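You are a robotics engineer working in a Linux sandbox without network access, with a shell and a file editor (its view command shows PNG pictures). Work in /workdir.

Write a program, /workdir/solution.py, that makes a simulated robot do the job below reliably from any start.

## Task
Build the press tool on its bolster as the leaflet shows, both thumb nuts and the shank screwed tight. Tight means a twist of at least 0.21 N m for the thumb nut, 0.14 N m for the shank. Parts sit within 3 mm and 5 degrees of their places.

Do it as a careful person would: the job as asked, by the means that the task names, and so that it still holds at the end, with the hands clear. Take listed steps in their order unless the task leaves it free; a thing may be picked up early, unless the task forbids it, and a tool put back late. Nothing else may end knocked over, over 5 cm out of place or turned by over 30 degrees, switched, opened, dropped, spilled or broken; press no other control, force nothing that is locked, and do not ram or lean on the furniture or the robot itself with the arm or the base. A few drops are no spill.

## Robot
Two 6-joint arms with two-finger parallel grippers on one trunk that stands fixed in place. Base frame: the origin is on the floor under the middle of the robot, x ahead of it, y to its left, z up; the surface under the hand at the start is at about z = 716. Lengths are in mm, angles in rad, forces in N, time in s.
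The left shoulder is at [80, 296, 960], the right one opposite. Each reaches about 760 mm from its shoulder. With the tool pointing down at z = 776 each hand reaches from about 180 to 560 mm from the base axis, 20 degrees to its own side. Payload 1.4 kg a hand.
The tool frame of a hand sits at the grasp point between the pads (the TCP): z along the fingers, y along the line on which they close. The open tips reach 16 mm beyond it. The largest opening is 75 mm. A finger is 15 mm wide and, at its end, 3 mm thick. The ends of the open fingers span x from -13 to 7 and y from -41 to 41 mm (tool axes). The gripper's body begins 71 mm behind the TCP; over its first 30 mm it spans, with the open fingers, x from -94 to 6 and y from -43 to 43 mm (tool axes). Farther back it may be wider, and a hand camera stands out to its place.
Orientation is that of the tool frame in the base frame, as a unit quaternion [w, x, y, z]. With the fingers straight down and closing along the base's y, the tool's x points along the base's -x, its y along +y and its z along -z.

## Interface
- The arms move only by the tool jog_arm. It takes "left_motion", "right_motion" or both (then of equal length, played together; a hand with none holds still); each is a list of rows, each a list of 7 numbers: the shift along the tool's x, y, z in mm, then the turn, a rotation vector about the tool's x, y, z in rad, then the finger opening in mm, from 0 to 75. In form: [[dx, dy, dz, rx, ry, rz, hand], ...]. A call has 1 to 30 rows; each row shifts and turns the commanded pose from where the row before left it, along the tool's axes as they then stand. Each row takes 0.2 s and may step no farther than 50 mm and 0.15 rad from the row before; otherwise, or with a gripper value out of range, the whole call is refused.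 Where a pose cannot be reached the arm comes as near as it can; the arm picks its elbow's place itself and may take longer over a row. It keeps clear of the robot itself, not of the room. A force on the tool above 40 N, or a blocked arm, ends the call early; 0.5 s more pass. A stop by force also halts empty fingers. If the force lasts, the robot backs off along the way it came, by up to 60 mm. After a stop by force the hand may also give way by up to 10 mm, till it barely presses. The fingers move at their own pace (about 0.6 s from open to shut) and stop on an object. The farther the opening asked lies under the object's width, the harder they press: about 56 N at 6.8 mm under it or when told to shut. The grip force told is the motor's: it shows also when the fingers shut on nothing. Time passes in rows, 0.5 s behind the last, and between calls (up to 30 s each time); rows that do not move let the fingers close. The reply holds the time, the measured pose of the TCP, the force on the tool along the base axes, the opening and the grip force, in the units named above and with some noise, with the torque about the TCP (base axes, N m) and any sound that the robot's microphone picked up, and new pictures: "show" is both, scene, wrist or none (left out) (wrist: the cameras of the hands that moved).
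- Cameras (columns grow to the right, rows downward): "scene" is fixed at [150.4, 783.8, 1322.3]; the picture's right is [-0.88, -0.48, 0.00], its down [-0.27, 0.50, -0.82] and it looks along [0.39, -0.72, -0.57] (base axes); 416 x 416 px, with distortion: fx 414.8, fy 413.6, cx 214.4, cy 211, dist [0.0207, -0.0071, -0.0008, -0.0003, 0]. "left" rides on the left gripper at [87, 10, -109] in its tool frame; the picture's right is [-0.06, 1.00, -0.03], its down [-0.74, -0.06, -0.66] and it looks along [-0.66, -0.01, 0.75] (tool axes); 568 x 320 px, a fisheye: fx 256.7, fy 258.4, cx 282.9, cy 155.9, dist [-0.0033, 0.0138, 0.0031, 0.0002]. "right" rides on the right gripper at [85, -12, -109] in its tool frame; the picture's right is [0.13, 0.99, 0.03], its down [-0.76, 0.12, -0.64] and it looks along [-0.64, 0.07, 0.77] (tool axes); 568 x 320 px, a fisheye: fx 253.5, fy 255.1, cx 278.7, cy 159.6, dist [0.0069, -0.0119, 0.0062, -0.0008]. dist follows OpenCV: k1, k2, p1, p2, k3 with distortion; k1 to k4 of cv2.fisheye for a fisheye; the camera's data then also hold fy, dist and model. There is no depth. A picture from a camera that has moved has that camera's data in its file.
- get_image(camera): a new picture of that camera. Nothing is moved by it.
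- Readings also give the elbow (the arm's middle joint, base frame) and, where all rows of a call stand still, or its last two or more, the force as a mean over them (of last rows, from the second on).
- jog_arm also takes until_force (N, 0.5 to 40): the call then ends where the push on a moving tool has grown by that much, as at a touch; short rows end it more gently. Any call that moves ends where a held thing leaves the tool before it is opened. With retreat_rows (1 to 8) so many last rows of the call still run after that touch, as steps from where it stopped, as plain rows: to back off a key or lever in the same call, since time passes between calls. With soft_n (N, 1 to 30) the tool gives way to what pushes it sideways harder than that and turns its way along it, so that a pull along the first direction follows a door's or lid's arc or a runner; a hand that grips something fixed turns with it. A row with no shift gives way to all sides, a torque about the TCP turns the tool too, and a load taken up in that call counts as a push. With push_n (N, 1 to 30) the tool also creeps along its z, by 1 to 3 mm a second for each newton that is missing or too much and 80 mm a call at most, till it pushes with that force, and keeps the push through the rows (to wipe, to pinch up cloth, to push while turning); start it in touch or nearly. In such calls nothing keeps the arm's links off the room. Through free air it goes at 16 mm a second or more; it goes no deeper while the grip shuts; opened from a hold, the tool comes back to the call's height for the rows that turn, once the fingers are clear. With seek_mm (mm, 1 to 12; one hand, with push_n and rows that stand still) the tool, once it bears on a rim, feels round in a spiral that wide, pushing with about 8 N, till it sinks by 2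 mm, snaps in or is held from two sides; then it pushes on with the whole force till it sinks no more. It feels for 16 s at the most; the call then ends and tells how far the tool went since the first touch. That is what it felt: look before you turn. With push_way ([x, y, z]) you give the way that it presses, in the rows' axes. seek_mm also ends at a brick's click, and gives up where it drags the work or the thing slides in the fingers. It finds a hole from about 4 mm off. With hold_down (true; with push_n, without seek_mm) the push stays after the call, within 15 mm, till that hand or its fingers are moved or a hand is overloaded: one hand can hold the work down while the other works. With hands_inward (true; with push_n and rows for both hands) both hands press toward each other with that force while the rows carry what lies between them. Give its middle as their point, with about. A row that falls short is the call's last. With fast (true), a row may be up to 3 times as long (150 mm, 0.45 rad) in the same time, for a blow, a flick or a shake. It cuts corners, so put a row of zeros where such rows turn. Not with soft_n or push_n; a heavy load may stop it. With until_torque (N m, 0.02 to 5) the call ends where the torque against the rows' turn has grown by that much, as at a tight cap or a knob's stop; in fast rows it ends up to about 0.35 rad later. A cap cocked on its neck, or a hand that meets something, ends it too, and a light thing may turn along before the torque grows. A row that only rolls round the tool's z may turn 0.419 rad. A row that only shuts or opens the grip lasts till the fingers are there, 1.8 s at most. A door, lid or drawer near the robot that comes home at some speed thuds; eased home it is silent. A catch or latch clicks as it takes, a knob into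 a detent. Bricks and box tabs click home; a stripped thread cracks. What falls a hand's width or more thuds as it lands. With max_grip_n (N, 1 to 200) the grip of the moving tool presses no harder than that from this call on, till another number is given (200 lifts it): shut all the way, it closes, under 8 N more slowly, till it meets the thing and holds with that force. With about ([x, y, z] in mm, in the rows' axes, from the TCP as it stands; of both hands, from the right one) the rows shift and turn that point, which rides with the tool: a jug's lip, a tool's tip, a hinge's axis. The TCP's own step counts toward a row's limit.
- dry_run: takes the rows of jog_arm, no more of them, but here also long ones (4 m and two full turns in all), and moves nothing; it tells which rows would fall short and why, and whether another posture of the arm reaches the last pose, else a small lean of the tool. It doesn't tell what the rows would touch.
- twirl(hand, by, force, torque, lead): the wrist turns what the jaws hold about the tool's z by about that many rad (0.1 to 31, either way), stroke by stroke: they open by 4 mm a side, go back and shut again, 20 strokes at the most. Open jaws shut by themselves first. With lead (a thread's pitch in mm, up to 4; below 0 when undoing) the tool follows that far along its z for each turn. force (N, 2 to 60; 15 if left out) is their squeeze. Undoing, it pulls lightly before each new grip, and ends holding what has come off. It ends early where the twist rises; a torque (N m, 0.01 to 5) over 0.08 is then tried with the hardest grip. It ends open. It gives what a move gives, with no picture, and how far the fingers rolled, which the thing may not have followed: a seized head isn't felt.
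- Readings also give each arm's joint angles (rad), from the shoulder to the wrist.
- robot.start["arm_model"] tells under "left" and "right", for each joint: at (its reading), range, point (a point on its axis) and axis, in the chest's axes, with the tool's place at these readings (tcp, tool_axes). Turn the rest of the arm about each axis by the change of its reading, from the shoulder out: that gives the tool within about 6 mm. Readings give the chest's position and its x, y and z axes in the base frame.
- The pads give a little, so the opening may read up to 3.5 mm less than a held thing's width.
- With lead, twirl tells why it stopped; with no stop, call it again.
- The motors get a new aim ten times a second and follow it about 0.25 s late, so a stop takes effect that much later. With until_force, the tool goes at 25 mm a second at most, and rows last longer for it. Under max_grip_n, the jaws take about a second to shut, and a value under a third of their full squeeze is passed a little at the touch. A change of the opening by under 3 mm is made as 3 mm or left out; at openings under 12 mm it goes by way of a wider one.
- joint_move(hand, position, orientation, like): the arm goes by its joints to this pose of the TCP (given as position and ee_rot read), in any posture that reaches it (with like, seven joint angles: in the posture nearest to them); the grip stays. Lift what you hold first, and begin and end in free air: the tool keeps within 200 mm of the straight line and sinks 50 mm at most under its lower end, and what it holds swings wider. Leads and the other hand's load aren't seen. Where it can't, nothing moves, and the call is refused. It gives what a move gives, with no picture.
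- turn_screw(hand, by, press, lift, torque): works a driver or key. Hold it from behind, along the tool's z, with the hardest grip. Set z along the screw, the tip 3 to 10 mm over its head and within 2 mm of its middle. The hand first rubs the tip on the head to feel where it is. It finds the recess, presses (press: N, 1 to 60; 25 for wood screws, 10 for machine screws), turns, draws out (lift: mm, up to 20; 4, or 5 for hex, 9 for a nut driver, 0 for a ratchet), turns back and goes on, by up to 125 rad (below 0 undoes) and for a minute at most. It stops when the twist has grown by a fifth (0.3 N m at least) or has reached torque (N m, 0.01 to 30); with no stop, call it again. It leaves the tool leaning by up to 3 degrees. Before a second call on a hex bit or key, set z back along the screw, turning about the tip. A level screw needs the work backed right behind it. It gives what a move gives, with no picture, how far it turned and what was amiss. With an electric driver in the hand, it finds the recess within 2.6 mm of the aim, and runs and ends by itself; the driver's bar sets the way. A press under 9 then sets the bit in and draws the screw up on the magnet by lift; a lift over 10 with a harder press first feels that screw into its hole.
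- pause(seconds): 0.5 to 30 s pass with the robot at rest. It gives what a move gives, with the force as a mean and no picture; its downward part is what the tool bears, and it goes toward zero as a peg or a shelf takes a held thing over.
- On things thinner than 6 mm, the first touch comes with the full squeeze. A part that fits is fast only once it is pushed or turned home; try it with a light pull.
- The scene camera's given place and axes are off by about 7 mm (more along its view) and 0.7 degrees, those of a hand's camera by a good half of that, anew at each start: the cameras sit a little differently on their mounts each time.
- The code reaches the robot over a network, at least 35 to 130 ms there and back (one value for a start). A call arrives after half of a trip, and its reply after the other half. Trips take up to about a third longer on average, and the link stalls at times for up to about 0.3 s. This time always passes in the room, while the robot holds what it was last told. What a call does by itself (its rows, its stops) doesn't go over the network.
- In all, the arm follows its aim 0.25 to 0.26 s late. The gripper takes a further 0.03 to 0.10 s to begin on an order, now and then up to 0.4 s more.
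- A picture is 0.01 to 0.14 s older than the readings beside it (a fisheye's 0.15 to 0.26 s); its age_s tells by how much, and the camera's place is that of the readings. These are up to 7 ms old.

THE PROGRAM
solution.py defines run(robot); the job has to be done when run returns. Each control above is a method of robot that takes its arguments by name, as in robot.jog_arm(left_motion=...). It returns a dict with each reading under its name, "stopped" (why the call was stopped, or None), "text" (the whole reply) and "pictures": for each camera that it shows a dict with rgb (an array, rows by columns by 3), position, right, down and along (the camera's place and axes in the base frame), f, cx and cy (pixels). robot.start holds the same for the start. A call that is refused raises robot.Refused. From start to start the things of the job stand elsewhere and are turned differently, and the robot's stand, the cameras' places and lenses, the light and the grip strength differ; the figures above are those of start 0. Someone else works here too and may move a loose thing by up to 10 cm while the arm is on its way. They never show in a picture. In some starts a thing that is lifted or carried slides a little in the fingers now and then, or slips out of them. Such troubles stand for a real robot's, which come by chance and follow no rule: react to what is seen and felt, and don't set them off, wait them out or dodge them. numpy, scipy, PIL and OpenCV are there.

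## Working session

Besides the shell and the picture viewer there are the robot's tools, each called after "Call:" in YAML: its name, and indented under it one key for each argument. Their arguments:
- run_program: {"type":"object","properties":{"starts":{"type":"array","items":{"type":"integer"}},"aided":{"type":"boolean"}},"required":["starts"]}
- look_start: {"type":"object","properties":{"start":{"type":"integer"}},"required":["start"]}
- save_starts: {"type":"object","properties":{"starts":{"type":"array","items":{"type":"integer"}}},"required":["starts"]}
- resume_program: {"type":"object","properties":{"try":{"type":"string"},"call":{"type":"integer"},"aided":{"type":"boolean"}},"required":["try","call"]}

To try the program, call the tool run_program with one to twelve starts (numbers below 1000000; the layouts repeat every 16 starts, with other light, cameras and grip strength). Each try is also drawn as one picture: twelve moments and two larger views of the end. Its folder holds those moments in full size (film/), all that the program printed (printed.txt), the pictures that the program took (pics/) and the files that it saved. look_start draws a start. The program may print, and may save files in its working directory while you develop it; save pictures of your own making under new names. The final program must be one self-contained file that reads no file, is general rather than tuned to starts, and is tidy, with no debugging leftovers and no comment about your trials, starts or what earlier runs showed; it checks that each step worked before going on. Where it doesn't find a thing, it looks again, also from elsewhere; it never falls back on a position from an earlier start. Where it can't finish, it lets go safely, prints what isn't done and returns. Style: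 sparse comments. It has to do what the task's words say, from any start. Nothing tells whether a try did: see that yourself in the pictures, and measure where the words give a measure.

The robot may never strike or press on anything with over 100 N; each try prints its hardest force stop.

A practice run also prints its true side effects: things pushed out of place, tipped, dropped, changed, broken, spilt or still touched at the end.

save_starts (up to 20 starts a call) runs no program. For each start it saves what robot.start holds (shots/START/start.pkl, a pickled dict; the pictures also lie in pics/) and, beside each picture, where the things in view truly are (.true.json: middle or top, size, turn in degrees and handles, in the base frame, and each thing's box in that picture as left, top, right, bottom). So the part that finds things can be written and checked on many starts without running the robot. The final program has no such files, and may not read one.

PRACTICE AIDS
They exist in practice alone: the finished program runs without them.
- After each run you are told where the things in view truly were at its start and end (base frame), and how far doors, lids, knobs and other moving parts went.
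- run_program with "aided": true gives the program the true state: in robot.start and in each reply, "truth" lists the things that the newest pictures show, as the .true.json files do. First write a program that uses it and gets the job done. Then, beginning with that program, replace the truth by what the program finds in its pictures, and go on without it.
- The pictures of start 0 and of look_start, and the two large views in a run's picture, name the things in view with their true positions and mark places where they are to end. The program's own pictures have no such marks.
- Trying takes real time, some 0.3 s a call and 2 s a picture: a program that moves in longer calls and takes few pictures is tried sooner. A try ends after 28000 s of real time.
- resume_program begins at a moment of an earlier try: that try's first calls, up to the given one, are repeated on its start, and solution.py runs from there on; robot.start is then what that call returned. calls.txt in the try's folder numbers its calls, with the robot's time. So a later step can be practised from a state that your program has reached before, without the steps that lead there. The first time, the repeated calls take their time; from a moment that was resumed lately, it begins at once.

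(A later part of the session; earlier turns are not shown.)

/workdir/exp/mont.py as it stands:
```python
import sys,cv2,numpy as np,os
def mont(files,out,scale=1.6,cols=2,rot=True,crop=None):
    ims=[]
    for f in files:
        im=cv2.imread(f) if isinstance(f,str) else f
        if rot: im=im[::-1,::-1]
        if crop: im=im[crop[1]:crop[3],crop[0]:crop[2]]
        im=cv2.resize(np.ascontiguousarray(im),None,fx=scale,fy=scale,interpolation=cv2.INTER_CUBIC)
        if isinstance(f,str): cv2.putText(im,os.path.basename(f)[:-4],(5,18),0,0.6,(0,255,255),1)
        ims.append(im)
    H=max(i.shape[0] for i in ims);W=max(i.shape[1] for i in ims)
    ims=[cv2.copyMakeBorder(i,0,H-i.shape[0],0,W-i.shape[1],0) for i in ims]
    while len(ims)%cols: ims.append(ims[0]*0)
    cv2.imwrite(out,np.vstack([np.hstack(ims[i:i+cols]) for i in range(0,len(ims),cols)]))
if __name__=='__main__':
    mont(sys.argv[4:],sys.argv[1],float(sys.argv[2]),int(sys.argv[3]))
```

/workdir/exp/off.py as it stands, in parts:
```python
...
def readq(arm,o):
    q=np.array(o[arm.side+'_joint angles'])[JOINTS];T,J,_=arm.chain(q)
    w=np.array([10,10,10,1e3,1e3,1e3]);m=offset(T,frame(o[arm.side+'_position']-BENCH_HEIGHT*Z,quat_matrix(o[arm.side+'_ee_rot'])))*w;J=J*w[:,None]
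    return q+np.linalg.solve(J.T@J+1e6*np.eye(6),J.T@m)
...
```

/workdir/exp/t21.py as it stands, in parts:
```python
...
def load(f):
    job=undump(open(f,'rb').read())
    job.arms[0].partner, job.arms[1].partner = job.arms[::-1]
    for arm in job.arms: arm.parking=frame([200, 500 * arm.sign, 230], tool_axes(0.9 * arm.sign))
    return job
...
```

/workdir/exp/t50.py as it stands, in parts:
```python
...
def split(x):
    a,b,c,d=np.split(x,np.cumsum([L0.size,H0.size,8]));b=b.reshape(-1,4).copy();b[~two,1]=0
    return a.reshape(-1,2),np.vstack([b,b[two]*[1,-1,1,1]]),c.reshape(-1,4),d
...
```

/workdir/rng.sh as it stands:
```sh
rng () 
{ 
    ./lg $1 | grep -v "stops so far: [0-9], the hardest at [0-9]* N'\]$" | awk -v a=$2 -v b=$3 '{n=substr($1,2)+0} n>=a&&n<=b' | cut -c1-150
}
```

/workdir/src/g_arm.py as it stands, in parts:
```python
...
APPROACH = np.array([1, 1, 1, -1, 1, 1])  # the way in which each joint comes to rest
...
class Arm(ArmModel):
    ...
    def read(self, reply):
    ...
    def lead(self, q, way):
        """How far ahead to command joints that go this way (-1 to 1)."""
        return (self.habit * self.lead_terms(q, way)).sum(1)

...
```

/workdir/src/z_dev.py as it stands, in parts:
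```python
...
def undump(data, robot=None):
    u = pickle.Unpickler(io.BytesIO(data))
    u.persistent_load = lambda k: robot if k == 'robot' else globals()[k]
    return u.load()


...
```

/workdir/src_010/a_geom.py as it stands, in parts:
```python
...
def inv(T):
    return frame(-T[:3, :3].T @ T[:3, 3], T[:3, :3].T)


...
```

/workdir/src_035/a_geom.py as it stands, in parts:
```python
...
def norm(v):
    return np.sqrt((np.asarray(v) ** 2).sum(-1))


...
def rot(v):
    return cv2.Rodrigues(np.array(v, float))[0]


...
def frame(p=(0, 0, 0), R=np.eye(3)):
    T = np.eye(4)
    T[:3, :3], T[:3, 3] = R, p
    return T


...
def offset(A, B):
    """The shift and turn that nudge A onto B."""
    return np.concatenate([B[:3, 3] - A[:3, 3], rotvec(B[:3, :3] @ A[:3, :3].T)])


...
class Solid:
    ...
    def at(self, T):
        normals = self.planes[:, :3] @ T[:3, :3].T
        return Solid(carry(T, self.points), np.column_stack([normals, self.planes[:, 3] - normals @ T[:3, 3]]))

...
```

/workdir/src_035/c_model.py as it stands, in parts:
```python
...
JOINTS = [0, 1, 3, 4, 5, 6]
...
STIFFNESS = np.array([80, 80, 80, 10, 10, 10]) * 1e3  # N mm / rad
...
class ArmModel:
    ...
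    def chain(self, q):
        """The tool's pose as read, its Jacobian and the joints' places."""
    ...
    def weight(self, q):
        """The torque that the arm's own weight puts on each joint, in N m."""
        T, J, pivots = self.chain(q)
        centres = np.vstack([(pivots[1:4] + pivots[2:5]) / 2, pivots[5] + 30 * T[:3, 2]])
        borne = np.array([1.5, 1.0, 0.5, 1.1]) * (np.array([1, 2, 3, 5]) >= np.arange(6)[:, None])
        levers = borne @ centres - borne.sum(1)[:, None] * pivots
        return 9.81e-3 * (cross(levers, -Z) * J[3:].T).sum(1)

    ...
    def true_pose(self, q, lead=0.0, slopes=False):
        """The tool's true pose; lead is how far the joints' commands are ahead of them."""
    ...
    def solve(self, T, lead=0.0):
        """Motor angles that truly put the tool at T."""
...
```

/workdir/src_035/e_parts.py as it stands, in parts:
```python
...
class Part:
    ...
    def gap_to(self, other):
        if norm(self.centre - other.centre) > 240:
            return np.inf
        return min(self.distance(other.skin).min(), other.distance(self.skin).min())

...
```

View /workdir/pics/v1.png

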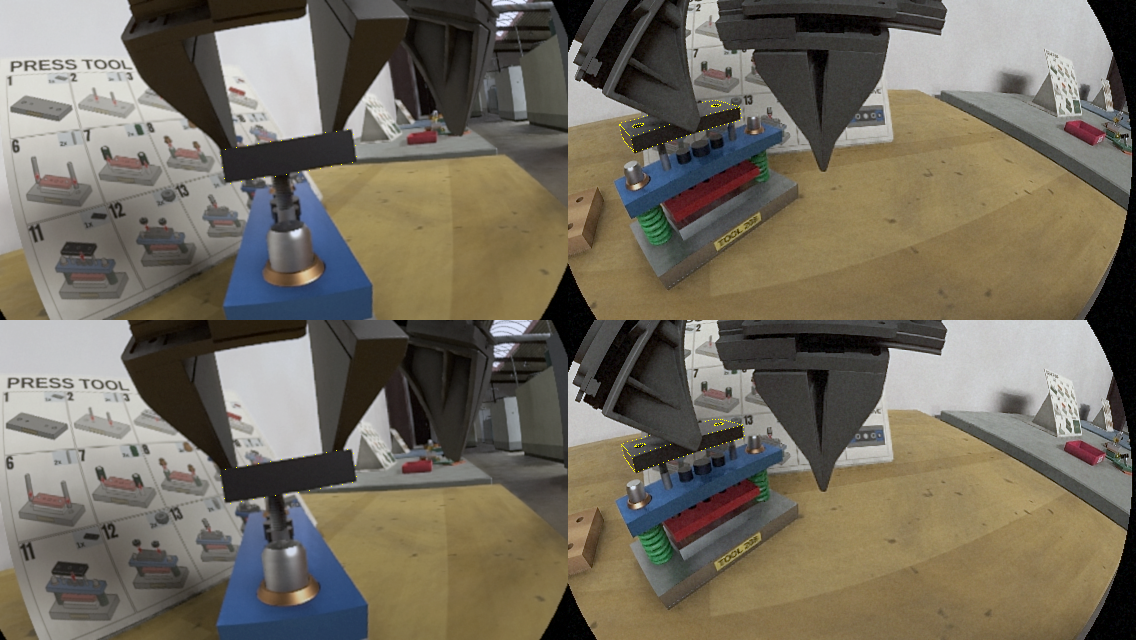

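```bash
cd /workdir; . ./rng.sh; rng 037_start18 1898 2611 | grep -E "PECK|TROUBLE|lookout|held|route|lined" | cut -c1-140 | head -60;  rng 037_start18 1902 1935 | grep -v -E "align|look " | cut -c1-160 | head -40
```

```text
[1898 2693] TROUBLE the left arm was stopped: out of reach 
[1900 2696] route 0.00 -102.59 20.16
[1903 2702] route 20.00 6.87 17.01
[1906 2705] lookout 8 1.86 1.37 [545.9 -235.9 150.8] [-168.3 -83.6 68.6]
[1906 2705] route 0.00 -79.62 25.17
[1958 2775] PECK head plate 0 [0 0] [-2.6 -2.6 -18.3] [-0.4 -0.4] -16.77
[1968 2791] !! held up [-5.7 -13.1 -10.2 12.3 11.9 12.7]
[2002 2831] PECK head plate 2 [0 0] [0 -1.3 1.9] [-7.1 10.4] 1.13
[2022 2859] PECK head plate 3 [0 0] [0.2 -0.8 1.5] [1.8 -3.5] 0.40
[2042 2886] PECK head plate 4 [0 0.2] [-0.1 0.1 0.8] [-5.1 8.1] 0.39
[2063 2916] PECK head plate 5 [0 0.2] [-0.3 0.2 0.7] [-8 11.2] 0.31
[2086 2948] PECK head plate 6 [0.2 0.2] [-0.7 0.3 -0.6] [-8.1 11.4] 0.76
[2107 2978] PECK head plate 7 [0.4 0.2] [-1.5 0.6 -11.5] [-0.9 0.3] -12.22
[2118 2994] !! held up [-0.1 12.5 12.3 12]
[2136 3015] PECK head plate 9 [0.4 0.2] [0.9 -0.5 1.6] [-6.3 11.2] 1.25
[2157 3042] PECK head plate 10 [0.4 0.4] [0.9 -0.1 1.1] [-6.7 11.4] 2.02
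[2179 3070] PECK head plate 11 [0.2 0.6] [-1.9 0.9 -9.6] [6.7 -10.3] -9.72
[2184 3079] !! held up [1.4 11.3 13.1 11.9]
[2202 3097] PECK head plate 13 [0.2 0.6] [0.5 -0.2 3.3] [-1.2 -0.1] 3.16
[2221 3120] PECK head plate 14 [0.2 0.8] [0.7 0 3.4] [0.6 0.7] 3.55
[2229 3130] PECK head plate 15 [0 1] [0.2 0.8 2.6] [0.1 1.2] 2.21
[2246 3148] PECK head plate 16 [-1 -0.4] [-0.2 -0.4 1.6] [0.3 0.1] 1.89
[2246 3148] TROUBLE the head plate does not go in 
[2246 3148] route 0.00 -76.98 27.00
[2249 3156] route 0.00 -5.20 14.00
[2249 3156] route 20.00 14.80 27.00
[2254 3161] lookout 8 1.83 1.63 [625.5 -181.8 150.2] [-49.4 -156.8 60]
[2254 3161] route 0.00 -80.35 27.00
[2277 3192] PECK head plate 0 [0 0] [0 -0.7 2.2] [-1 5.4] 1.98
[2293 3210] PECK head plate 1 [0 0.2] [-0.2 0 2] [-2.2 3.9] 1.43
[2310 3234] PECK head plate 2 [0.2 0.2] [0.9 -0.4 1.9] [-0.9 8.6] 1.51
[2324 3251] PECK head plate 3 [0 0.2] [-0.4 -0.2 1.3] [-5.2 14.5] 0.71
[2338 3269] PECK head plate 4 [0 0.4] [-0.5 0.1 -1] [-1.2 5.2] 0.87
[2361 3300] PECK head plate 5 [0.2 0.6] [0.2 0.7 -0.9] [-7.3 10.8] 0.61
[2383 3328] PECK head plate 6 [0.4 0.2] [0.7 0.1 2.1] [2.6 3.5] 1.38
[2405 3358] PECK head plate 7 [-0.4 0.8] [-1.4 1 -0.6] [-2 4.8] 1.59
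[2426 3384] PECK head plate 8 [0.2 0.6] [-0.7 0.8 -6.5] [0 1] -7.29
[2430 3391] !! held up [3.4 4.8 4.7 4.6]
[2439 3401] !! held up [4.3 10.1 10]
[2463 3429] PECK head plate 11 [0.2 0.6] [-1.4 1.2 -8.8] [5.1 -6.3] -9.71
[2467 3437] !! held up [0.6 11.8 10.5 10.2]
[2493 3466] PECK head plate 13 [0.2 0.6] [-0.3 0.2 -0.6] [2.3 4.7] 2.01
[2505 3485] PECK head plate 14 [0.6 1] [0.8 0.9 -0.7] [-1.6 4.6] 2.19
[2528 3514] PECK head plate 15 [-0.2 -1.2] [0.8 -1.4 1.6] [-6.3 4] 1.63
[2547 3538] PECK head plate 16 [-1 -0.8] [-0.7 -0.8 -1.1] [-11.1 9.8] 1.66
[2547 3538] TROUBLE the head plate does not go in 
[2547 3538] route 0.00 -78.60 16.00
[2550 3546] route 0.00 -2.82 14.00
[2550 3546] route 20.00 17.18 18.26
[2553 3548] lookout 8 2.69 2.24 [621.7 -210.3 151.4] [-58.7 -178.5 68.6]
[2553 3548] route 0.00 -78.96 27.00
[2582 3581] PECK head plate 0 [0 0] [-0.3 0 -1.7] [1 6.6] 1.50
[2600 3604] PECK head plate 1 [0.2 0] [0.5 -1.1 2.3] [2.1 2.9] 3.18
[1902 2700] way 7.18 [(array([570., -104., 115]), np.int64(0), 54, np.float64(0.0)), (array([580., -118., 94]), np.int64(0), 54, np.float64(5.18))]
[1903 2702] route 20.00 6.87 17.01
[1906 2705] lookout 8 1.86 1.37 [545.9 -235.9 150.8] [-168.3 -83.6 68.6]
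[1906 2705] route 0.00 -79.62 25.17
[1910 2711] !! coarse 0.38 [8 -8 0]
[1910 2711] !! again [-17.2 16 2.6 -2.1 -4.9 -2.9]
[1912 2713] !! coarse 0.42 [0 0 0]
[1912 2713] !! again [-3.4 0.6 2.7 -2.3 -2.6 -1.6]
[1914 2715] base [-0.1 0.3 0.1 -0.8 0.2 0.3] 0.66
[1914 2715] track [-1 1] 20 [-0.2 -0.2 0.3 -1.6 6.5 5.3] 0.77
[1914 2715] SIGHT [0.3 -19 24] [-9.3 -19.1 -27.1]
[1914 2715] reach 0 [-0.2 18.9 5.3] [0.2 0.6 1.8] 10.02
[1916 2719] trim [-23 -59 85 -10 0 4] left [-22 -45 24 83 -6 -3]
[1916 2719] reach 1 [-4.9 20.5 5.8] [1.8 2.6 1.2] 11.43
[1918 2722] trim [-22 -38 0 109 -6 -4] left [-7 -8 -9 12 4 -4]
[1918 2722] reach 2 [3.2 3.6 7.8] [-0.5 -1.3 0.6] 4.82
[1920 2725] trim [-5 -13 0 0 7 -5] left [-17 -28 -1 72 -11 -1]
[1920 2725] reach 3 [-3.3 14.5 6.1] [0.8 1.9 0.6] 8.35
[1922 2728] trim [-18 -28 0 72 -13 0] left [-18 -32 0 86 -7 0]
[1922 2728] reach 4 [-4.1 16.5 6.2] [1.3 2.3 1] 9.50
[1924 2731] trim [-18 -33 0 87 -7 0] left [-18 -29 -8 88 -6 -1]
[1924 2731] reach 5 [-3.1 15.9 7.1] [1.2 2.1 1] 9.23
[1926 2734] trim [-18 -32 0 80 -6 0] left [-18 -32 -2 83 -8 0]
[1926 2734] reach 6 [-3.5 15.8 7.1] [1.2 2.2 0.8] 9.22
[1928 2737] trim [-19 -33 0 82 -9 0] left [-16 -35 3 73 0 0]
[1928 2737] reach 7 [-2.9 14.9 8.4] [1.2 1.7 1.2] 9.00
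[1930 2740] trim [-16 -33 0 76 0 0] left [-17 -32 5 56 1 -1]
[1930 2740] reach 8 [-0.5 14.4 9.2] [0.8 1 1.3] 8.72
[1931 2740] !! coarse 0.47 [6 -10 0]
[1931 2740] !! again [-15.7 21 3.4 -2.7 -1.2 -1.3]
[1933 2742] !! coarse 0.48 [6 -10 0]
[1934 2742] base [0 0.1 0 -0.6 0.4 0.4] 0.73
[1934 2742] track [-3 -1] 20 [-0.2 -0.4 -1.2 -2.3 -11 1.4] 0.55
[1934 2742] SIGHT [-8 -1.2 24.1] [-14 -15.3 -15.7]
[1934 2742] reach 0 [8.2 1.1 4.7] [0.5 0.5 3.9] 16.99
[1935 2746] trim [0 31 -89 68 28 -12] left [-12 -22 1 58 6 -11]
[1935 2746] reach 1 [0 12 4.3] [0.8 2 2.2] 24.32
```

```bash
cd /workdir/exp; export OMP_NUM_THREADS=1; python - <<'E'
exec(open('/workdir/exp/off.py').read())
R=pickle.load(open('../runs/037_start18/replies.pkl','rb'))
for n,name,k,o in R:
    if (1816<=n<=1832 or 1898<=n<=1918) and 'left_position' in o:
        print(n,name,[ (a,len(b)) for a,b in k.items() if 'motion' in a],np.array(o['left_position']),np.array(o['left_joint angles'])[JOINTS],np.array(o['left_ft_force']),np.array(o['left_torque']))
for f in ('1819_grip','1828_sight','1914_sight'):
    d=undump(open(f'../runs/037_start18/{f}.pkl','rb').read());s=d[0][0] if isinstance(d[0],list) else d[0]
    a=s.arm;print(a.habit.T,a.load,a.lead(a.q,0*APPROACH)*1e3,a.lead(a.q,APPROACH)*1e3,a.weight(a.q))
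print(STIFFNESS,a.limits)
E
```

```text
1816 jog_arm [('left_motion', 1)] [587.5 160.1 756.7] [ 0.37  0.9   1.71 -0.29  2.02  0.35] [ 0.4  0.6 -0.8] [-0.15 -0.08 -0.13]
1818 jog_arm [('left_motion', 3)] [587.5 160.1 756.7] [ 0.37  0.9   1.71 -0.29  2.02  0.35] [-0.8  0.3  0. ] [-0.09 -0.05 -0.16]
1820 jog_arm [('left_motion', 6)] [580.9 163.  776.4] [ 0.36  0.83  1.71 -0.19  2.02  0.35] [ 6.  -1.1 -7.5] [-0.02 -0.09 -0.07]
1821 jog_arm [('left_motion', 17)] [568.9 -92.3 852.9] [ 0.59  1.09  0.87  0.4   1.24 -0.26] [-15.3  11.   -1.4] [0.16 0.14 0.22]
1822 joint_move [] [568.3 -91.3 852.8] [ 0.59  1.08  0.87  0.39  1.24 -0.26] [-1.   0.7 -1.2] [-0.07 -0.02 -0.12]
1824 jog_arm [('right_motion', 13)] [568.4 -91.3 852.8] [ 0.59  1.08  0.87  0.39  1.24 -0.26] [-3.6  2.6 -1.8] [ 0.08  0.03 -0.02]
1825 joint_move [] [568.4 -91.4 852.8] [ 0.59  1.08  0.87  0.39  1.24 -0.26] [-2.7  2.4 -1.7] [-0.03 -0.04 -0.04]
1829 jog_arm [('left_motion', 1)] [567.9 -91.6 854. ] [ 0.59  1.08  0.88  0.39  1.23 -0.27] [12.6 -6.1 -3.7] [ 0.06 -0.09  0.23]
1830 jog_arm [('left_motion', 5)] [568.6 -92.2 852.9] [ 0.59  1.08  0.88  0.38  1.23 -0.26] [ 7.1 -3.2  2.1] [ 0.42  0.18 -0.02]
1831 jog_arm [('left_motion', 1)] [566.6 -92.6 854.2] [ 0.59  1.07  0.89  0.38  1.22 -0.27] [ 16.7 -10.2  -2.9] [0.15 0.14 0.15]
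1832 jog_arm [('left_motion', 5)] [566.3 -94.3 853.3] [ 0.59  1.08  0.88  0.38  1.21 -0.26] [-6.6  5.9  1. ] [ 0.28  0.13 -0.09]
1898 jog_arm [('left_motion', 2)] [ 581.  -105.2  854. ] [ 0.59  1.1   0.89  0.26  1.22 -0.25] [ 2.5  3.7 -3.5] [-0.09 -0.09  0.13]
1899 jog_arm [('left_motion', 4)] [ 580.9 -105.2  854. ] [ 0.59  1.1   0.89  0.26  1.22 -0.25] [ 2.6  3.5 -3.7] [-0.05 -0.09  0.13]
1900 joint_move [] [ 580.8 -104.9  852.1] [ 0.59  1.1   0.89  0.27  1.22 -0.25] [-5.5  7.9  2.8] [-0.06 -0.09 -0.16]
1901 jog_arm [('right_motion', 13)] [ 580.8 -104.8  851.8] [ 0.59  1.1   0.89  0.27  1.22 -0.25] [-6.2  8.3  3.6] [-0.07 -0.12 -0.13]
1902 joint_move [] [ 580.8 -104.8  851.8] [ 0.59  1.1   0.89  0.27  1.22 -0.25] [-6.7  9.5  2.6] [-0.02 -0.11 -0.14]
1903 jog_arm [('left_motion', 7)] [ 565.7 -109.2  862.1] [ 0.61  1.09  0.85  0.37  1.24 -0.24] [-1.   0.6 -9. ] [ 0.   -0.17 -0.05]
1904 jog_arm [('left_motion', 8)] [ 585.1 -109.9  852.1] [ 0.59  1.12  0.89  0.22  1.2  -0.23] [ 1.6 -0.5  3.6] [0.3  0.08 0.02]
1905 joint_move [] [ 582.8 -119.   852.7] [ 0.6   1.12  0.89  0.19  1.2  -0.23] [-5.8  6.   1.1] [ 0.17  0.12 -0.13]
1907 jog_arm [('right_motion', 14)] [ 581.8 -121.2  852.7] [ 0.6   1.12  0.89  0.19  1.21 -0.23] [-6.5  4.6  1.4] [ 0.2   0.14 -0.11]
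1908 joint_move [] [ 581.8 -121.3  852.7] [ 0.6   1.12  0.89  0.19  1.21 -0.23] [-6.7  6.2  1.6] [ 0.15  0.16 -0.1 ]
1911 jog_arm [('left_motion', 3)] [ 581.8 -121.3  852.7] [ 0.6   1.12  0.89  0.19  1.21 -0.23] [-6.9  6.6  0.6] [ 0.2   0.14 -0.11]
1913 jog_arm [('left_motion', 3)] [ 581.8 -121.3  852.7] [ 0.6   1.12  0.89  0.19  1.21 -0.23] [-5.8  5.6  0.9] [ 0.21  0.12 -0.11]
1915 jog_arm [('left_motion', 3)] [ 594.6 -105.6  884.7] [ 0.58  1.07  0.89  0.22  1.21 -0.24] [ 9.  -5.6 -6.5] [-0.08  0.12 -0.07]
1916 jog_arm [('left_motion', 7)] [ 585.7 -122.   851.9] [ 0.6   1.11  0.94  0.1   1.21 -0.22] [13.4 -7.  -0.9] [ 0.26  0.1  -0.06]
1917 jog_arm [('left_motion', 2)] [ 579.3 -104.1  857.8] [ 0.58  1.07  0.94  0.22  1.19 -0.24] [ 8.7 -6.5 -7.2] [-0.03 -0.04  0.17]
1918 jog_arm [('left_motion', 6)] [ 578.1 -106.5  850.8] [ 0.59  1.08  0.95  0.19  1.2  -0.23] [-1.4  5.4  4.1] [ 0.25  0.13 -0.1 ]
[[ 8.35  8.24  1.56 18.71 16.74 17.14]
 [ 1.7   1.87  1.08  1.88  1.73  1.7 ]
 [ 0.   -0.61  0.34 -0.59 -8.03  0.  ]
 [ 1.    1.05  0.83  1.34  1.31  0.97]
 [-0.46  1.27  0.19  1.25  0.67 -1.65]
 [-1.12  0.79  0.    2.5  -2.53 -0.78]] 1.8649932459718557 [ -0.79 -18.84  -4.37 -33.98  10.45  -1.42] [  7.9   11.35   2.56 -54.42  29.14  15.28] [ 0.   11.64  4.87  1.25 -0.21 -0.  ]
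[[ 8.35  8.24  1.56 18.71 16.74 17.14]
 [ 1.7   1.87  1.08  1.88  1.73  1.7 ]
 [ 0.   -0.61  0.34 -0.59 -8.03  0.  ]
 [ 1.    1.05  0.83  1.34  1.31  0.97]
 [ 0.    0.    0.    0.    0.    0.  ]
 [ 0.    0.    0.    0.    0.    0.  ]] 1.8649932459718557 [  0.   -23.71  -5.32 -35.05  -8.8    0.34] [  8.35  10.7    3.16 -56.1    8.22  17.48] [ 0.   14.04  6.38  1.24  0.16 -0.  ]
[[  8.62   7.87   1.67  18.98  16.98  17.38]
 [  1.7    1.92   1.09   2.     1.75   1.7 ]
 [  0.    -0.6    0.32  -0.73  -8.82   0.  ]
 [  1.     0.97   0.85   1.41   1.5    0.97]
 [ 26.5   64.99  -0.93  -6.51   9.52   6.36]
 [  9.75  -8.24  -1.65 -73.8  -10.04  -3.92]] 1.8649932459718557 [ 18.13   5.14  -7.34 -84.04  -9.76   1.37] [  35.12   77.12    1.76 -139.43   17.25   23.9 ] [ 0.   14.3   6.48  1.38  0.15 -0.  ]
[80000. 80000. 80000. 10000. 10000. 10000.] [[-2.58 -1.54  0.03 -1.54  0.03 -2.06]
 [ 3.02  2.06  3.05  1.54  3.11  2.06]]
```

```bash
cd /workdir; cat > exp/t72.py <<'E'
import re,sys,glob,numpy as np
num=lambda s:[float(x) for x in re.findall(r'-?\d+\.?\d*(?:e[-+]?\d+)?',s)]
for d in sorted(sum((glob.glob(f'/workdir/runs/{r}_start*/log.txt') for r in sys.argv[1:]),[])):
    L=open(d).read().splitlines();o=[]
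    for i,l in enumerate(L):
        if '!! coarse' in l:
            a=num(L[i-1]);c=num(l);k=num(L[i-2])[2]
            if 'align' in L[i+1] and c[2]>0.25:
                b=num(L[i+1]);net=np.array(c[3:6])+b[3:6]+np.array(a[3:6])*(a[-1]>0.4)
                o.append(f'{int(c[0])}:k{int(k)} {a[-1]:.2f}>{b[-1]:.2f} m{c[2]:.2f} d{np.linalg.norm(net):.0f}')
            else: o.append(f'{int(c[0])}:{a[-1]:.2f} no')
    print(d.split('/')[-2],len(o),' | '.join(o[:9]))
E
python exp/t72.py 034 035 036 037
```

```text
034_start208 8 92:k0 0.41>0.97 m0.64 d8 | 188:k0 0.33>0.87 m0.56 d7 | 276:k0 0.30>0.88 m0.65 d7 | 310:k0 0.47>0.58 m0.34 d1 | 329:k4 0.54>0.55 m0.44 d1 | 335:k0 0.57>0.90 m0.51 d7 | 672:k0 0.35>0.92 m0.52 d8 | 863:k0 0.42>0.97 m0.72 d5
034_start209 0 
034_start211 1 736:k2 0.55>0.63 m0.60 d2
034_start212 0 
034_start215 0 
034_start216 1 166:k0 0.41>0.91 m0.40 d5
034_start217 2 506:0.43 no | 510:0.33 no
034_start218 0 
034_start219 3 97:k3 0.42>0.83 m0.41 d4 | 507:k4 0.44>0.44 m0.37 d2 | 2194:k0 0.51>0.72 m0.42 d3
034_start220 1 1744:k0 0.22>0.91 m0.56 d12
034_start223 2 616:0.00 no | 1243:k0 0.22>0.91 m0.43 d4
035_start224 106 142:k0 0.18>0.91 m0.36 d16 | 144:k0 0.17>0.91 m0.37 d16 | 146:k0 0.20>0.93 m0.37 d16 | 150:k0 0.14>0.90 m0.36 d16 | 154:k0 0.18>0.91 m0.36 d16 | 158:k0 0.14>0.90 m0.35 d16 | 162:k0 0.19>0.88 m0.35 d16 | 170:k0 0.16>0.91 m0.37 d16 | 175:k0 0.36>0.95 m0.57 d9
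035_start227 5 198:k0 0.14>0.92 m0.51 d9 | 333:k0 0.17>0.88 m0.46 d9 | 412:k0 0.29>0.50 m0.36 d9 | 586:k0 0.33>0.89 m0.55 d3 | 967:k5 0.57>0.57 m0.45 d0
035_start228 3 768:k0 0.14>0.88 m0.53 d7 | 1057:k0 0.17>0.91 m0.53 d7 | 1498:k0 0.51>0.79 m0.47 d2
035_start230 4 655:k0 0.41>0.94 m0.39 d3 | 747:k0 0.28>0.44 m0.32 d4 | 1344:k3 0.59>0.70 m0.53 d3 | 1348:k4 0.56>0.55 m0.39 d1
035_start231 0 
035_start233 0 
035_start235 1 812:k0 0.42>0.82 m0.50 d6
035_start236 2 332:k0 0.08>0.59 m0.32 d6 | 1605:k0 0.22>0.75 m0.52 d13
035_start237 7 82:k0 0.33>0.92 m0.39 d5 | 190:k0 0.37>0.86 m0.34 d4 | 200:k0 0.37>0.62 m0.26 d5 | 204:k0 0.19>0.93 m0.54 d9 | 216:k0 0.29>0.65 m0.48 d6 | 230:k0 0.17>0.72 m0.47 d6 | 550:k0 0.28>0.87 m0.41 d5
035_start238 3 202:k0 0.48>0.68 m0.42 d5 | 280:k0 0.32>0.89 m0.39 d7 | 373:0.29 no
036_start18 43 164:0.13 no | 166:0.13 no | 211:k0 0.17>0.97 m0.44 d4 | 219:k0 0.49>0.84 m0.50 d3 | 222:k0 0.52>0.82 m0.46 d2 | 229:0.34 no | 276:k1 0.59>0.64 m0.56 d5 | 286:k0 0.41>0.65 m0.31 d5 | 294:k0 0.28>0.71 m0.27 d5
036_start34 14 80:0.12 no | 97:k0 0.24>0.94 m0.43 d6 | 107:k0 0.46>0.66 m0.44 d5 | 113:k0 0.41>0.93 m0.50 d5 | 117:k0 0.38>0.90 m0.39 d5 | 123:k0 0.53>0.85 m0.47 d4 | 132:k0 0.27>0.93 m0.40 d6 | 138:k2 0.53>0.54 m0.39 d4 | 140:k2 0.53>0.54 m0.37 d3
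037_start18 553 1376:k0 0.51>0.61 m0.38 d3 | 1380:k0 0.53>0.63 m0.36 d3 | 1384:k0 0.58>0.57 m0.34 d3 | 1531:k2 0.28>0.76 m0.51 d6 | 1533:k3 0.28>0.77 m0.52 d6 | 1537:k3 0.32>0.78 m0.51 d6 | 1541:k3 0.30>0.78 m0.54 d6 | 1548:k2 0.26>0.78 m0.50 d7 | 1550:k5 0.34>0.79 m0.52 d6
```

```bash
cd /workdir; . ./rng.sh; rng 035_start224 136 150 | cut -c1-160 | head -40; sed -n 1,95p src/d_calib.py
```

```text
[136 233] route 20.00 3.46 15.64
[139 240] look 8 [0.1 0.2 0.2 0.1 0.1 0.4]
[139 240] align 2 [0.1 0.2 -0.4 0.2 0.3 0.3] 0.90
[139 240] lookout 8 2.27 0.55 [574.5 -36.5 105.8] [62.3 -245.9 92.6]
[139 240] route 0.00 -124.42 27.00
[142 247] look 0 [0 0 0 0 0 0]
[142 247] align 2 [-1 0.6 0 0.3 -0.4 0.4] 0.18
[142 247] !! coarse 0.36 [-12 -12 0]
[142 247] align 2 [-1.8 5.9 -4.6 -7.7 5.4 -3.9] 0.91
[142 247] !! again [22.1 8.9 8.9 3.9 -2.7 1.9]
[144 248] look 0 [0 0 0 0 0 0]
[144 248] align 2 [-1 0.5 0.1 1 0.2 -0.2] 0.17
[144 248] !! coarse 0.37 [-12 -12 0]
[144 248] align 2 [-1.7 5.8 -4.5 -7.5 4.6 -4.5] 0.91
[145 248] look 6 [0 0.1 0.2 0.9 0.7 -0.2]
[145 248] align 2 [0 0.1 -0.5 0.5 0.7 -0.3] 0.89
[146 248] look 0 [0 0 0 0 0 0]
[146 248] align 2 [-1.2 0.6 0.2 0.8 0.4 -0.3] 0.20
[146 248] !! coarse 0.37 [-12 -12 0]
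[146 248] align 2 [-1.7 5.8 -4.5 -8.1 5.1 -4.6] 0.93
[146 248] align 2 [0.1 0.1 -0.1 -0.4 0.1 -0.7] 0.90
[146 248] align 2 [0 -0.2 0 0.3 0.6 -0.2] 0.89
[146 248] align 1 [0 -0.1 0 0.1 -0.1 -0.3] 0.92
[146 248] align 1 [0 -0.1 0 -0.1 0.1 0] 0.89
[146 248] slide 0.00 1 -6.11
[146 248] track [0 0] 0 [-0.3 -0.1 0.1 -0.5 5.5 0] 0.75
[146 248] SIGHT [-0.1 0.7 44.1] [-7.4 6.9 3.4]
[146 248] reach 0 [11.7 -4.9 -21.3] [0.1 -1.1 -0.2] 12.45
[147 252] trim [5 27 35 -77 8 0] left [2 2 -10 5 -1 0]
[147 252] reach 1 [1.4 -1.8 1.2] [-0.1 -0.3 0.1] 1.31
[148 254] trim [0 0 0 -7 -5 0] left [0 0 0 -4 -1 0]
[148 254] reach 2 [1.1 -0.8 0.7] [0.2 -0.2 0.1] 0.83
[149 254] look 7 [0.2 0.1 0.1 -1.1 0.2 0.8]
[149 254] align 2 [0.1 0.2 -0.2 0 0.3 -0.3] 0.89
[150 254] look 0 [0 0 0 0 0 0]
[150 254] align 2 [-0.2 -0.3 0.2 1.9 1.3 0.6] 0.14
[150 254] !! coarse 0.36 [-12 -12 0]
[150 254] align 2 [-1.7 5.9 -4.6 -7.7 5.2 -4.3] 0.90
[150 254] align 2 [0.1 0.2 -0.2 -1 0 0.1] 0.91
[150 254] align 2 [0 -0.2 0 0.3 0.3 -0.1] 0.87
# ---------------------------------------------------------------- calibration on the bench's knots

PLAN_CORNER, PLAN_SHAPE = np.array([60, -700]), (840, 1440)
WOBBLE = np.array([0.6, 0.6, 0.5, 0.002, 0.002, 0.002])  # what the arm's model leaves unexplained


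def find_knots(view):
    """Pixels of small dark spots with plain wood all round."""
    rgb, valid = view.plan(PLAN_CORNER, PLAN_SHAPE)
    log = np.log(rgb + 6)
    light = log[..., :2].mean(-1)
    smooth, warmth = blur(light, 1.8), blur(log[..., 0] - log[..., 2], 2)
    spot = blur(light, 4.5) - smooth
    valid = cv2.erode(valid.astype(np.uint8), np.ones((23, 23)), borderValue=0) > 0
    rows, cols = np.nonzero((spot == cv2.dilate(spot, np.ones((9, 9)))) & (spot > 0.014) & (spot < 0.25) & valid)
    ring = (9 * spokes(24)).round().astype(int)
    found = []
    for i, j in zip(rows, cols):
        around = i + ring[:, 0], j + ring[:, 1]
        ray = np.array([*(PLAN_CORNER + [i, j]), 0]) - view.eye
        if (np.ptp(smooth[around]) > min(0.3, 7 * spot[i, j]) or smooth[around].min() < smooth[i, j] + 0.015
                or warmth[around].min() < 0.12 or np.ptp(warmth[around]) > 0.2
                or norm(ray) > 560 or -ray[2] < 0.4 * norm(ray)):
            continue
        s = spot[i - 1:i + 2, j - 1:j + 2]
        twist = (s[0, 2] + s[2, 0] - s[0, 0] - s[2, 2]) / 4
        bend = np.array([[2 * s[1, 1] - s[0, 1] - s[2, 1], twist], [twist, 2 * s[1, 1] - s[1, 0] - s[1, 2]]])
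        weak, strong = np.linalg.eigvalsh(bend)
        if weak > strong / 4.5:
            shift = solve(bend, [s[2, 1] - s[0, 1], s[1, 2] - s[1, 0]]) / 2
            found.append([*(PLAN_CORNER + [i, j] + shift), 0])
    return view.pixels(np.array(found).reshape(-1, 3))


def match_spots(a, b):
    """Index pairs of the spots that two roughly aligned plans have in common."""
    i, j = np.nonzero(norm(a[:, None] - b) < 55)
    if len(i) < 8:
        return []
    best = []
    for angle, scale in itertools.product(np.linspace(-0.13, 0.13, 11), np.linspace(0.91, 1.09, 7)):
        shifts = b[j] - scale * (a[i] - a[i].mean(0)) @ rot(angle * Z)[:2, :2]
        agree = max(cKDTree(shifts).query_ball_point(shifts, 3.5), key=len)
        best = max(best, agree, key=len)
    i, j = i[best], j[best]
    for tolerance in (4, 3, 2, 1.5):
        H = cv2.findHomography(a[i], b[j], cv2.RANSAC, tolerance)[0] if len(i) >= 7 else None
        if H is None:
            return []
        miss, nearest = cKDTree(b).query(cv2.perspectiveTransform(a[None], H)[0])
        i = np.flatnonzero(miss < tolerance)
        j = nearest[i]
    return list(zip(i, j)) if len(i) >= 10 else []


class Shot(View):
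    """A hand camera's picture with the arm's state when it was taken."""

    def __init__(self, picture, arm, q, lead, gap, other_hand=()):
        super().__init__(picture, None, white=arm.white)
        self.arm, self.q, self.lead, self.gap, self.other_hand = arm, q, lead, gap, list(other_hand)
        self.wobble = arm.bias.copy()
        self.settle()

    @cached_property
    def knots(self):
        return find_knots(self)

    def settle(self):
        T, self.slopes = self.arm.true_pose(self.q, self.lead, slopes=True)
        self.tool = nudged(T, self.wobble[:3], self.wobble[3:])
        self.T = self.tool @ self.arm.mount
        self.blockers = [solid.at(self.tool) for solid in self.arm.hand(self.gap)] + self.other_hand

    def move(self, motion):
        self.wobble = offset(self.arm.true_pose(self.q, self.lead, slopes=True)[0], motion @ self.tool)
        self.arm.bias = self.wobble.copy()
        self.settle()

    def sightings(self, which, marks, width):
        """Weighted pixel misses of knots, and their slopes by the tool's pose and by the marks."""
        marks = np.column_stack([marks, np.zeros(len(marks))])
        pixels = self.pixels(marks)
        miss = self.knots[which] - pixels
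        weight = (3 / (1 + (norm(miss) / width) ** 2))[:, None]
        by_mark = np.stack([(self.pixels(marks + 0.01 * e) - pixels) * 100 * weight for e in np.eye(3)], -1)
        by_pose = np.concatenate([-by_mark, cross(by_mark, (marks - self.tool[:3, 3])[:, None])], -1)
        return (miss * weight).ravel(), by_pose.reshape(-1, 6), by_mark[..., :2]


def adjust(shots, links, rounds, width):
    """Bundle adjustment of the arms' errors and the linked knots; returns the knots' places."""
    arms = list(dict.fromkeys(shot.arm for shot in shots))
    places = np.vstack([shot.on_level(shot.knots)[:, :2] for shot in shots])
    graph = sparse.coo_matrix((np.ones(len(links)), np.array(links).T), (len(places),) * 2)
```

```bash
cd /workdir; sed -n 120,170p src/d_calib.py; . ./rng.sh; rng 037_start18 1995 2003 | grep -v -E "trim|reach"| cut -c1-160 | head -40; ls runs/037_start18 | awk -F_ '$1>=1980 && $1<2010' | tr '\n' ' '
```

```text
            arm.error += step[n * k:][:n].reshape(-1, 6)
        for k, shot in enumerate(shots):
            shot.wobble += step[first_shot + 6 * k:][:6]
            shot.settle()
    covariance = inv(H[:first_mark, :first_mark])
    for k, arm in enumerate(arms):
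        arm.error_cov = covariance[n * k:, n * k:][:n, :n]
    return marks


def calibrate(shots):
    """Calibrates the arms on their pictures; returns the map of knots."""
    first = np.cumsum([0] + [len(shot.knots) for shot in shots])
    places = [shot.on_level(shot.knots)[:, :2].copy() for shot in shots]
    links = [(first[a] + i, first[b] + j) for a in range(len(shots)) for b in range(a)
             for i, j in match_spots(places[a], places[b])]
    if len(links) < 30:
        raise Trouble("the bench shows too few marks to calibrate on")
    adjust(shots, links, 12, 25)
    places = [shot.on_level(shot.knots)[:, :2].copy() for shot in shots]
    links += [(first[a] + i, first[b] + j) for a in range(len(shots)) for b in range(a)
              if shots[a].arm is not shots[b].arm for i, j in match_spots(places[a], places[b])]
    marks = adjust(shots, links, 8, 25)
    for radius in (3, 2, 1.5):
        tree = cKDTree(np.vstack([shot.on_level(shot.knots) for shot in shots]))
        marks = adjust(shots, sorted(tree.query_pairs(radius)), 4, radius)
    return marks


def locate(shot, marks, slack=1.0):
    """Refines a shot's pose on the map of knots; unless slack is raised, its arm's model learns from it."""
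    arm = shot.arm
    own = np.diag((WOBBLE * slack) ** 2)
    prior = inv(shot.slopes @ arm.error_cov @ shot.slopes.T + own)
    tree, which = cKDTree(marks), []
    for radius in (7, 5, 3, 2, 1.5, 1.5):
        gap, nearest = tree.query(shot.on_level(shot.knots)[:, :2])
        which = np.flatnonzero(gap < radius)
        miss, J, _ = shot.sightings(which, marks[nearest[which]], 0.4 * radius)
        shot.wobble += solve(J.T @ J + prior, J.T @ miss - prior @ shot.wobble)
        shot.settle()
    if slack == 1 and len(which) >= 6:
        gain = arm.error_cov @ shot.slopes.T @ prior
        learnt = gain @ shot.wobble
        arm.error += learnt.reshape(-1, 6)
        arm.error_cov = arm.error_cov - gain @ (inv(prior) - inv(J.T @ J + prior)) @ gain.T
        shot.wobble -= shot.slopes @ learnt
    arm.bias = shot.wobble.copy()
    return len(which)


[1999 2830] look 0 [0 0 0 0 0 0]
[1999 2830] align 4 [0 -1.4 -0.3 2.2 -0.7 -7.7] 0.56
[1999 2830] !! coarse 0.61 [6 -10 0]
[1999 2830] align 4 [0 0.1 0 -2 5 -1.4] 0.81
[1999 2830] !! again [-10.4 18.8 0.6 -0.1 -2.1 4.5]
[2001 2831] look 0 [0 0 0 0 0 0]
[2001 2831] align 4 [0.1 -1.3 -0.4 2.5 -0.1 -6.9] 0.57
[2001 2831] !! coarse 0.62 [6 -10 0]
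[2001 2831] align 4 [0 0.1 0 -1.7 4.4 -0.8] 0.82
[2002 2831] look 10 [-0.3 -0.2 0.1 -0.1 1.7 0.2]
[2002 2831] align 4 [-1 -0.3 0 2.1 2.1 -2.4] 0.62
[2002 2831] align 17 [0 0 0 -0.6 0.4 -0.1] 0.66
[2002 2831] align 17 [-0.5 0.3 0.2 0.7 0.1 -1.8] 0.54
[2002 2831] base [0 0 0 0.1 0 0.1] 0.70
[2002 2831] align 1 [0 0 0 0.1 0.1 0] 0.85
[2002 2831] align 1 [0 -0.1 0 0 -0.1 0] 0.58
[2002 2831] track [0 0] 0 [0.8 0.1 -1.2 -1.1 -3.5 1.3] 0.72
[2002 2831] SIGHT [-7.1 10.4 23.9] [22.5 -11.7 2.3]
[2002 2831] PECK head plate 2 [0 0] [0 -1.3 1.9] [-7.1 10.4] 1.13
1987_sight.pkl 2002_sight.pkl 
```

```bash
cd /workdir/exp; export OMP_NUM_THREADS=1; python - <<'E'
exec(open('/workdir/exp/off.py').read())
R=pickle.load(open('../runs/037_start18/replies.pkl','rb'))
shot,parts,part=undump(open('../runs/037_start18/1819_grip.pkl','rb').read());a=shot.arm
pp=[p for p in parts if p.name=='punch plate'][0]
T=a.chain(a.command)[0];q=a.command.copy()
for n,name,k,o in R:
    if n in (1820,1821):
        for r in k['left_motion']:
            T=T@frame(r[:3],rot(np.array(r[3:6])))
            for _ in range(10):
                A,J,_=a.chain(q);q=q+np.linalg.solve(J,offset(A,T))
            qq=q-a.lead(q,0*APPROACH);P=a.true_pose(qq)@a.grasp
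            print(n,q,(inv(pp.T)@P)[:3,3].round(),round(part.at(P).gap_to(pp)))
        print(o['time'],readq(a,o),o['text'][-200:] if n==1821 else '')
E
```

```text
Traceback (most recent call last):
  File "<stdin>", line 13, in <module>
OverflowError: cannot convert float infinity to integer
```

```bash
cd /workdir/exp; export OMP_NUM_THREADS=1; python - <<'E'
exec(open('/workdir/exp/off.py').read())
R=pickle.load(open('../runs/037_start18/replies.pkl','rb'))
shot,parts,part=undump(open('../runs/037_start18/1819_grip.pkl','rb').read());a=shot.arm
pp=[p for p in parts if p.name=='punch plate'][0]
T=a.chain(a.command)[0];q=a.command.copy()
for n,name,k,o in R:
    if n in (1820,1821):
        for r in k['left_motion']:
            T=T@frame(r[:3],rot(np.array(r[3:6])))
            for _ in range(10):
                A,J,_=a.chain(q);q=q+np.linalg.solve(J,offset(A,T))
            qq=q-a.lead(q,0*APPROACH);P=a.true_pose(qq)@a.grasp
            print(n,q,(inv(pp.T)@P)[:3,3].round(),np.round(part.at(P).gap_to(pp)))
        print(o['time'],readq(a,o))
E
```

```text
1820 [ 0.37  0.83  1.71 -0.29  2.04  0.36] [ 216. -150.  -27.] inf
1820 [ 0.37  0.81  1.71 -0.27  2.04  0.36] [ 217. -150.  -22.] inf
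1820 [ 0.37  0.8   1.71 -0.26  2.04  0.36] [ 218. -150.  -16.] inf
1820 [ 0.37  0.78  1.71 -0.24  2.04  0.36] [ 217. -150.   -9.] inf
1820 [ 0.37  0.77  1.7  -0.22  2.04  0.36] [ 217. -151.   -2.] inf
1820 [ 0.37  0.77  1.7  -0.22  2.04  0.36] [ 217. -151.   -2.] inf
2588.4 [ 0.37  0.83  1.72 -0.19  2.02  0.35]
1821 [ 0.37  0.73  1.7  -0.14  2.04  0.36] [ 223. -147.   10.] inf
1821 [ 0.37  0.67  1.68 -0.06  2.04  0.35] [ 225. -147.   35.] inf
1821 [0.36 0.62 1.65 0.01 2.03 0.35] [ 226. -147.   60.] inf
1821 [0.36 0.57 1.62 0.09 2.03 0.35] [ 228. -147.   85.] inf
1821 [0.36 0.57 1.62 0.09 2.03 0.35] [ 228. -147.   85.] inf
1821 [0.38 0.63 1.54 0.12 1.95 0.29] [ 199. -138.   80.] inf
1821 [0.41 0.68 1.46 0.15 1.86 0.22] [ 172. -127.   76.] 78.0
1821 [0.43 0.73 1.38 0.18 1.78 0.16] [ 146. -115.   71.] 60.0
1821 [0.45 0.78 1.3  0.2  1.7  0.1 ] [ 121. -101.   67.] 54.0
1821 [0.48 0.83 1.22 0.23 1.61 0.04] [ 97. -85.  63.] 48.0
1821 [ 0.5   0.89  1.14  0.26  1.53 -0.03] [ 75. -68.  59.] 41.0
1821 [ 0.53  0.94  1.06  0.28  1.45 -0.09] [ 54. -50.  55.] 26.0
1821 [ 0.55  0.99  0.98  0.31  1.36 -0.15] [ 35. -31.  51.] 5.0
1821 [ 0.57  1.04  0.9   0.34  1.28 -0.21] [ 18. -10.  48.] 1.0
1821 [ 0.59  1.07  0.84  0.35  1.22 -0.25] [ 7.  4. 48.] -0.0
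1821 [ 0.59  1.09  0.82  0.36  1.2  -0.27] [ 2. 11. 49.] 0.0
1821 [ 0.59  1.09  0.85  0.3   1.2  -0.27] [-1.  9. 41.] -6.0
2592.8 [ 0.59  1.09  0.87  0.4   1.24 -0.26]
```

```bash
cd /workdir; cat src/j_screw.py; sed -n 1,30p src/a_geom.py
```

```text
# ---------------------------------------------------------------- screwing

class Screwing:
    """Turns a part on the thread that it stands on, in strokes of the hand about the part's axis."""

    def __init__(self, bench, arms, part, start, thread):
        self.bench, self.part, self.thread = bench, part, thread
        self.length, self.opening = thread.length * bench.size, part.shape.width + 12
        self.seat = Seat(start.pose @ frame(-self.length * Z), start.body, [self.length + max(start.mouths)])
        self.height = (part.T - self.seat.T)[2, 3]
        sweeps = [(self.sweep(arm, poses), arm, pitch) for arm in arms
                  for pitch, poses in zip(PITCHES, square_grasps(part.shape, self.seat.T)) if 0.15 < pitch < 0.9]
        self.tools, self.arm, _ = max(sweeps, key=lambda sweep: len(sweep[0]) - 12 * sweep[2] - 99 * (len(sweep[0]) < 3))
        note("SWEEP", len(self.tools), self.arm.side, _)
        if len(self.tools) < 3:
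            raise Failure(f"no hand can turn the {part.name}")

    def sweep(self, arm, poses):
        """The longest clockwise run of the tool poses round the part that the arm can go through."""
        free = [arm.leeway(q) > 0.25 and abs(q[5]) < 1.6 and arm.leeway(arm.postures(nudged(T, 50 * Z))) > 0
                and clearance(self.bench, arm, T, self.opening, self.part, self.seat.T) > 1
                for q, T in zip(arm.postures(poses), poses)]
        runs = [list(run) for ok, run in itertools.groupby(range(23, -25, -1), free.__getitem__) if ok]
        return inv(self.seat.T) @ poses[max(runs, key=len, default=[])]

    def pose(self, tool, above=0.0):
        return nudged(self.seat.T, (max(self.height, 0) + above) * Z) @ tool

    def measure(self):
        self.height = height_left(self.bench, self.arm, self.part, self.seat, 0.12)

    def approach(self):
        arm, first = self.arm, self.tools[0]
        make_room(self.bench, arm)
        arm.opening = self.opening
        travel(self.bench, arm, self.pose(first, 40))
        self.measure()
        arm.reach(self.pose(first, 35), (2.5, 2.5, 5), tries=3, turn=0.1)
        arm.follow(arm.line(self.pose(first, 35), self.pose(first, 2), 6))

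    def run_down(self, goal):
        """Screws the part on until it stands that high above its seat, or sits on it."""
        advance, squeeze = self.thread.pitch * self.bench.size * (len(self.tools) - 1) / 24, 12
        self.approach()
        while self.height > goal + advance / 2:
            before, count = self.height, int(min(self.height - goal, 2.7) / advance + 0.5)
            for _ in range(count):
                self.stroke(self.tools, squeeze, 3.0 * (self.height > self.length - 2))
                self.height -= advance
            self.part.put(nudged(self.seat.T, (before + self.height) / 2 * Z))
            self.measure()
            if before - self.height < 0.3 * count * advance:
                if self.height < 2:
                    break
                if squeeze > 30:
                    raise Trouble(f"the {self.part.name} does not take the thread")
                squeeze += 8
                self.stroke(self.tools[::-1], squeeze, 3.0)
        withdraw(self.arm, 40)

    def path(self, tools):
        """Opens the hand and brings it to the first of these poses; returns the joint angles for all."""
        path = [self.arm.solve(self.pose(tool)) for tool in tools]
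        nearest = norm(np.array(path) - self.arm.q).argmin()
        if nearest or self.arm.opening == 0:
            self.arm.opening = self.opening
            self.arm.follow(path[:max(nearest, 1)][::-1], wait=1, fast=True)
            self.arm.sync()
        self.arm.reach(self.pose(tools[0]), (3, 3, 2), tries=3, turn=0.15)
        return path

    def let_go(self):
        arm, gap = self.arm, self.arm.gap
        arm.load = 0.0
        arm.ease()
        self.path(self.tools)
        if gap < self.part.shape.width - 4:
            raise Trouble(f"the fingers missed the {self.part.name}")

    def stroke(self, tools, squeeze, push):
        """One turn of the hand with a light grip, which slips once the part is home."""
        arm, path = self.arm, self.path(tools)
        arm.opening, arm.load = 0, -push
        arm.follow(path[1:], wait=1, fast=True, max_grip_n=squeeze)
        note("STROKE", true_of(arm, self.part), self.height, (path[-1] - arm.q) * 1e3, arm.twist, arm.gap, DEV.last[arm.side + "_finger_force"])
        self.let_go()

    def twists(self, tools, opening):
        """Turns the hand in small steps and tells the twist that it feels after each."""
        path = self.path(tools)
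        self.arm.grip(opening)
        for a, b in zip(path, path[1:]):
            for q in np.linspace(a, b, 4)[1:]:
                self.arm.follow([q])
                yield self.arm.twist

    def tighten(self):
        """Turns with the full grip until the twist is well over the one asked, against that of an empty turn."""
        skip, asked = max(0, len(self.tools) - 5) // 2, self.thread.twist
        self.tools = self.tools[skip:skip + 5]
        self.approach()
        idle, reached = ndimage.median_filter(list(self.twists(self.tools, self.opening)), 3, mode="mirror"), 0.0
        note("IDLE", (idle * 100).round())
        for _ in range(14):
            felt, before = [0.0, 0.0], reached
            for twist, friction in zip(self.twists(self.tools, 0), idle):
                felt.append(twist - friction)
                reached = max(np.mean(felt[-3:]), np.mean(felt[-2:]) - 0.04, felt[-1] - 0.15)
                if reached > asked + 0.13:
                    break
            note("TIGHT", self.part.name, true_of(self.arm, self.part), (np.array(felt[2:]) * 100).round(), self.arm.gap, DEV.last[self.arm.side + "_finger_force"])
            self.let_go()
            if reached > asked + 0.13 or asked + 0.05 < reached < before + 0.03:
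                withdraw(self.arm, 40)
                return
        raise Trouble(f"the {self.part.name} does not get tight")


"""Builds the press tool on its bolster with two soft arms and their hand cameras.

Lengths are in mm. The world frame is the base frame with the bench top at z = 0.
Knots in the bench top calibrate the arms; parts are found by fitting their outlines.
"""
import copy
import itertools
from collections import namedtuple
from contextlib import suppress
from functools import cached_property, partial

import cv2
import numpy as np
from numpy.linalg import inv, solve
from scipy import ndimage, sparse
from scipy.sparse.csgraph import connected_components, dijkstra
from scipy.spatial import ConvexHull, cKDTree

X, Y, Z = np.eye(3)


class Trouble(Exception):
    """A move did not work out, but may on another try."""


class Failure(Exception):
    """The job cannot be finished."""


# ---------------------------------------------------------------- geometry
```

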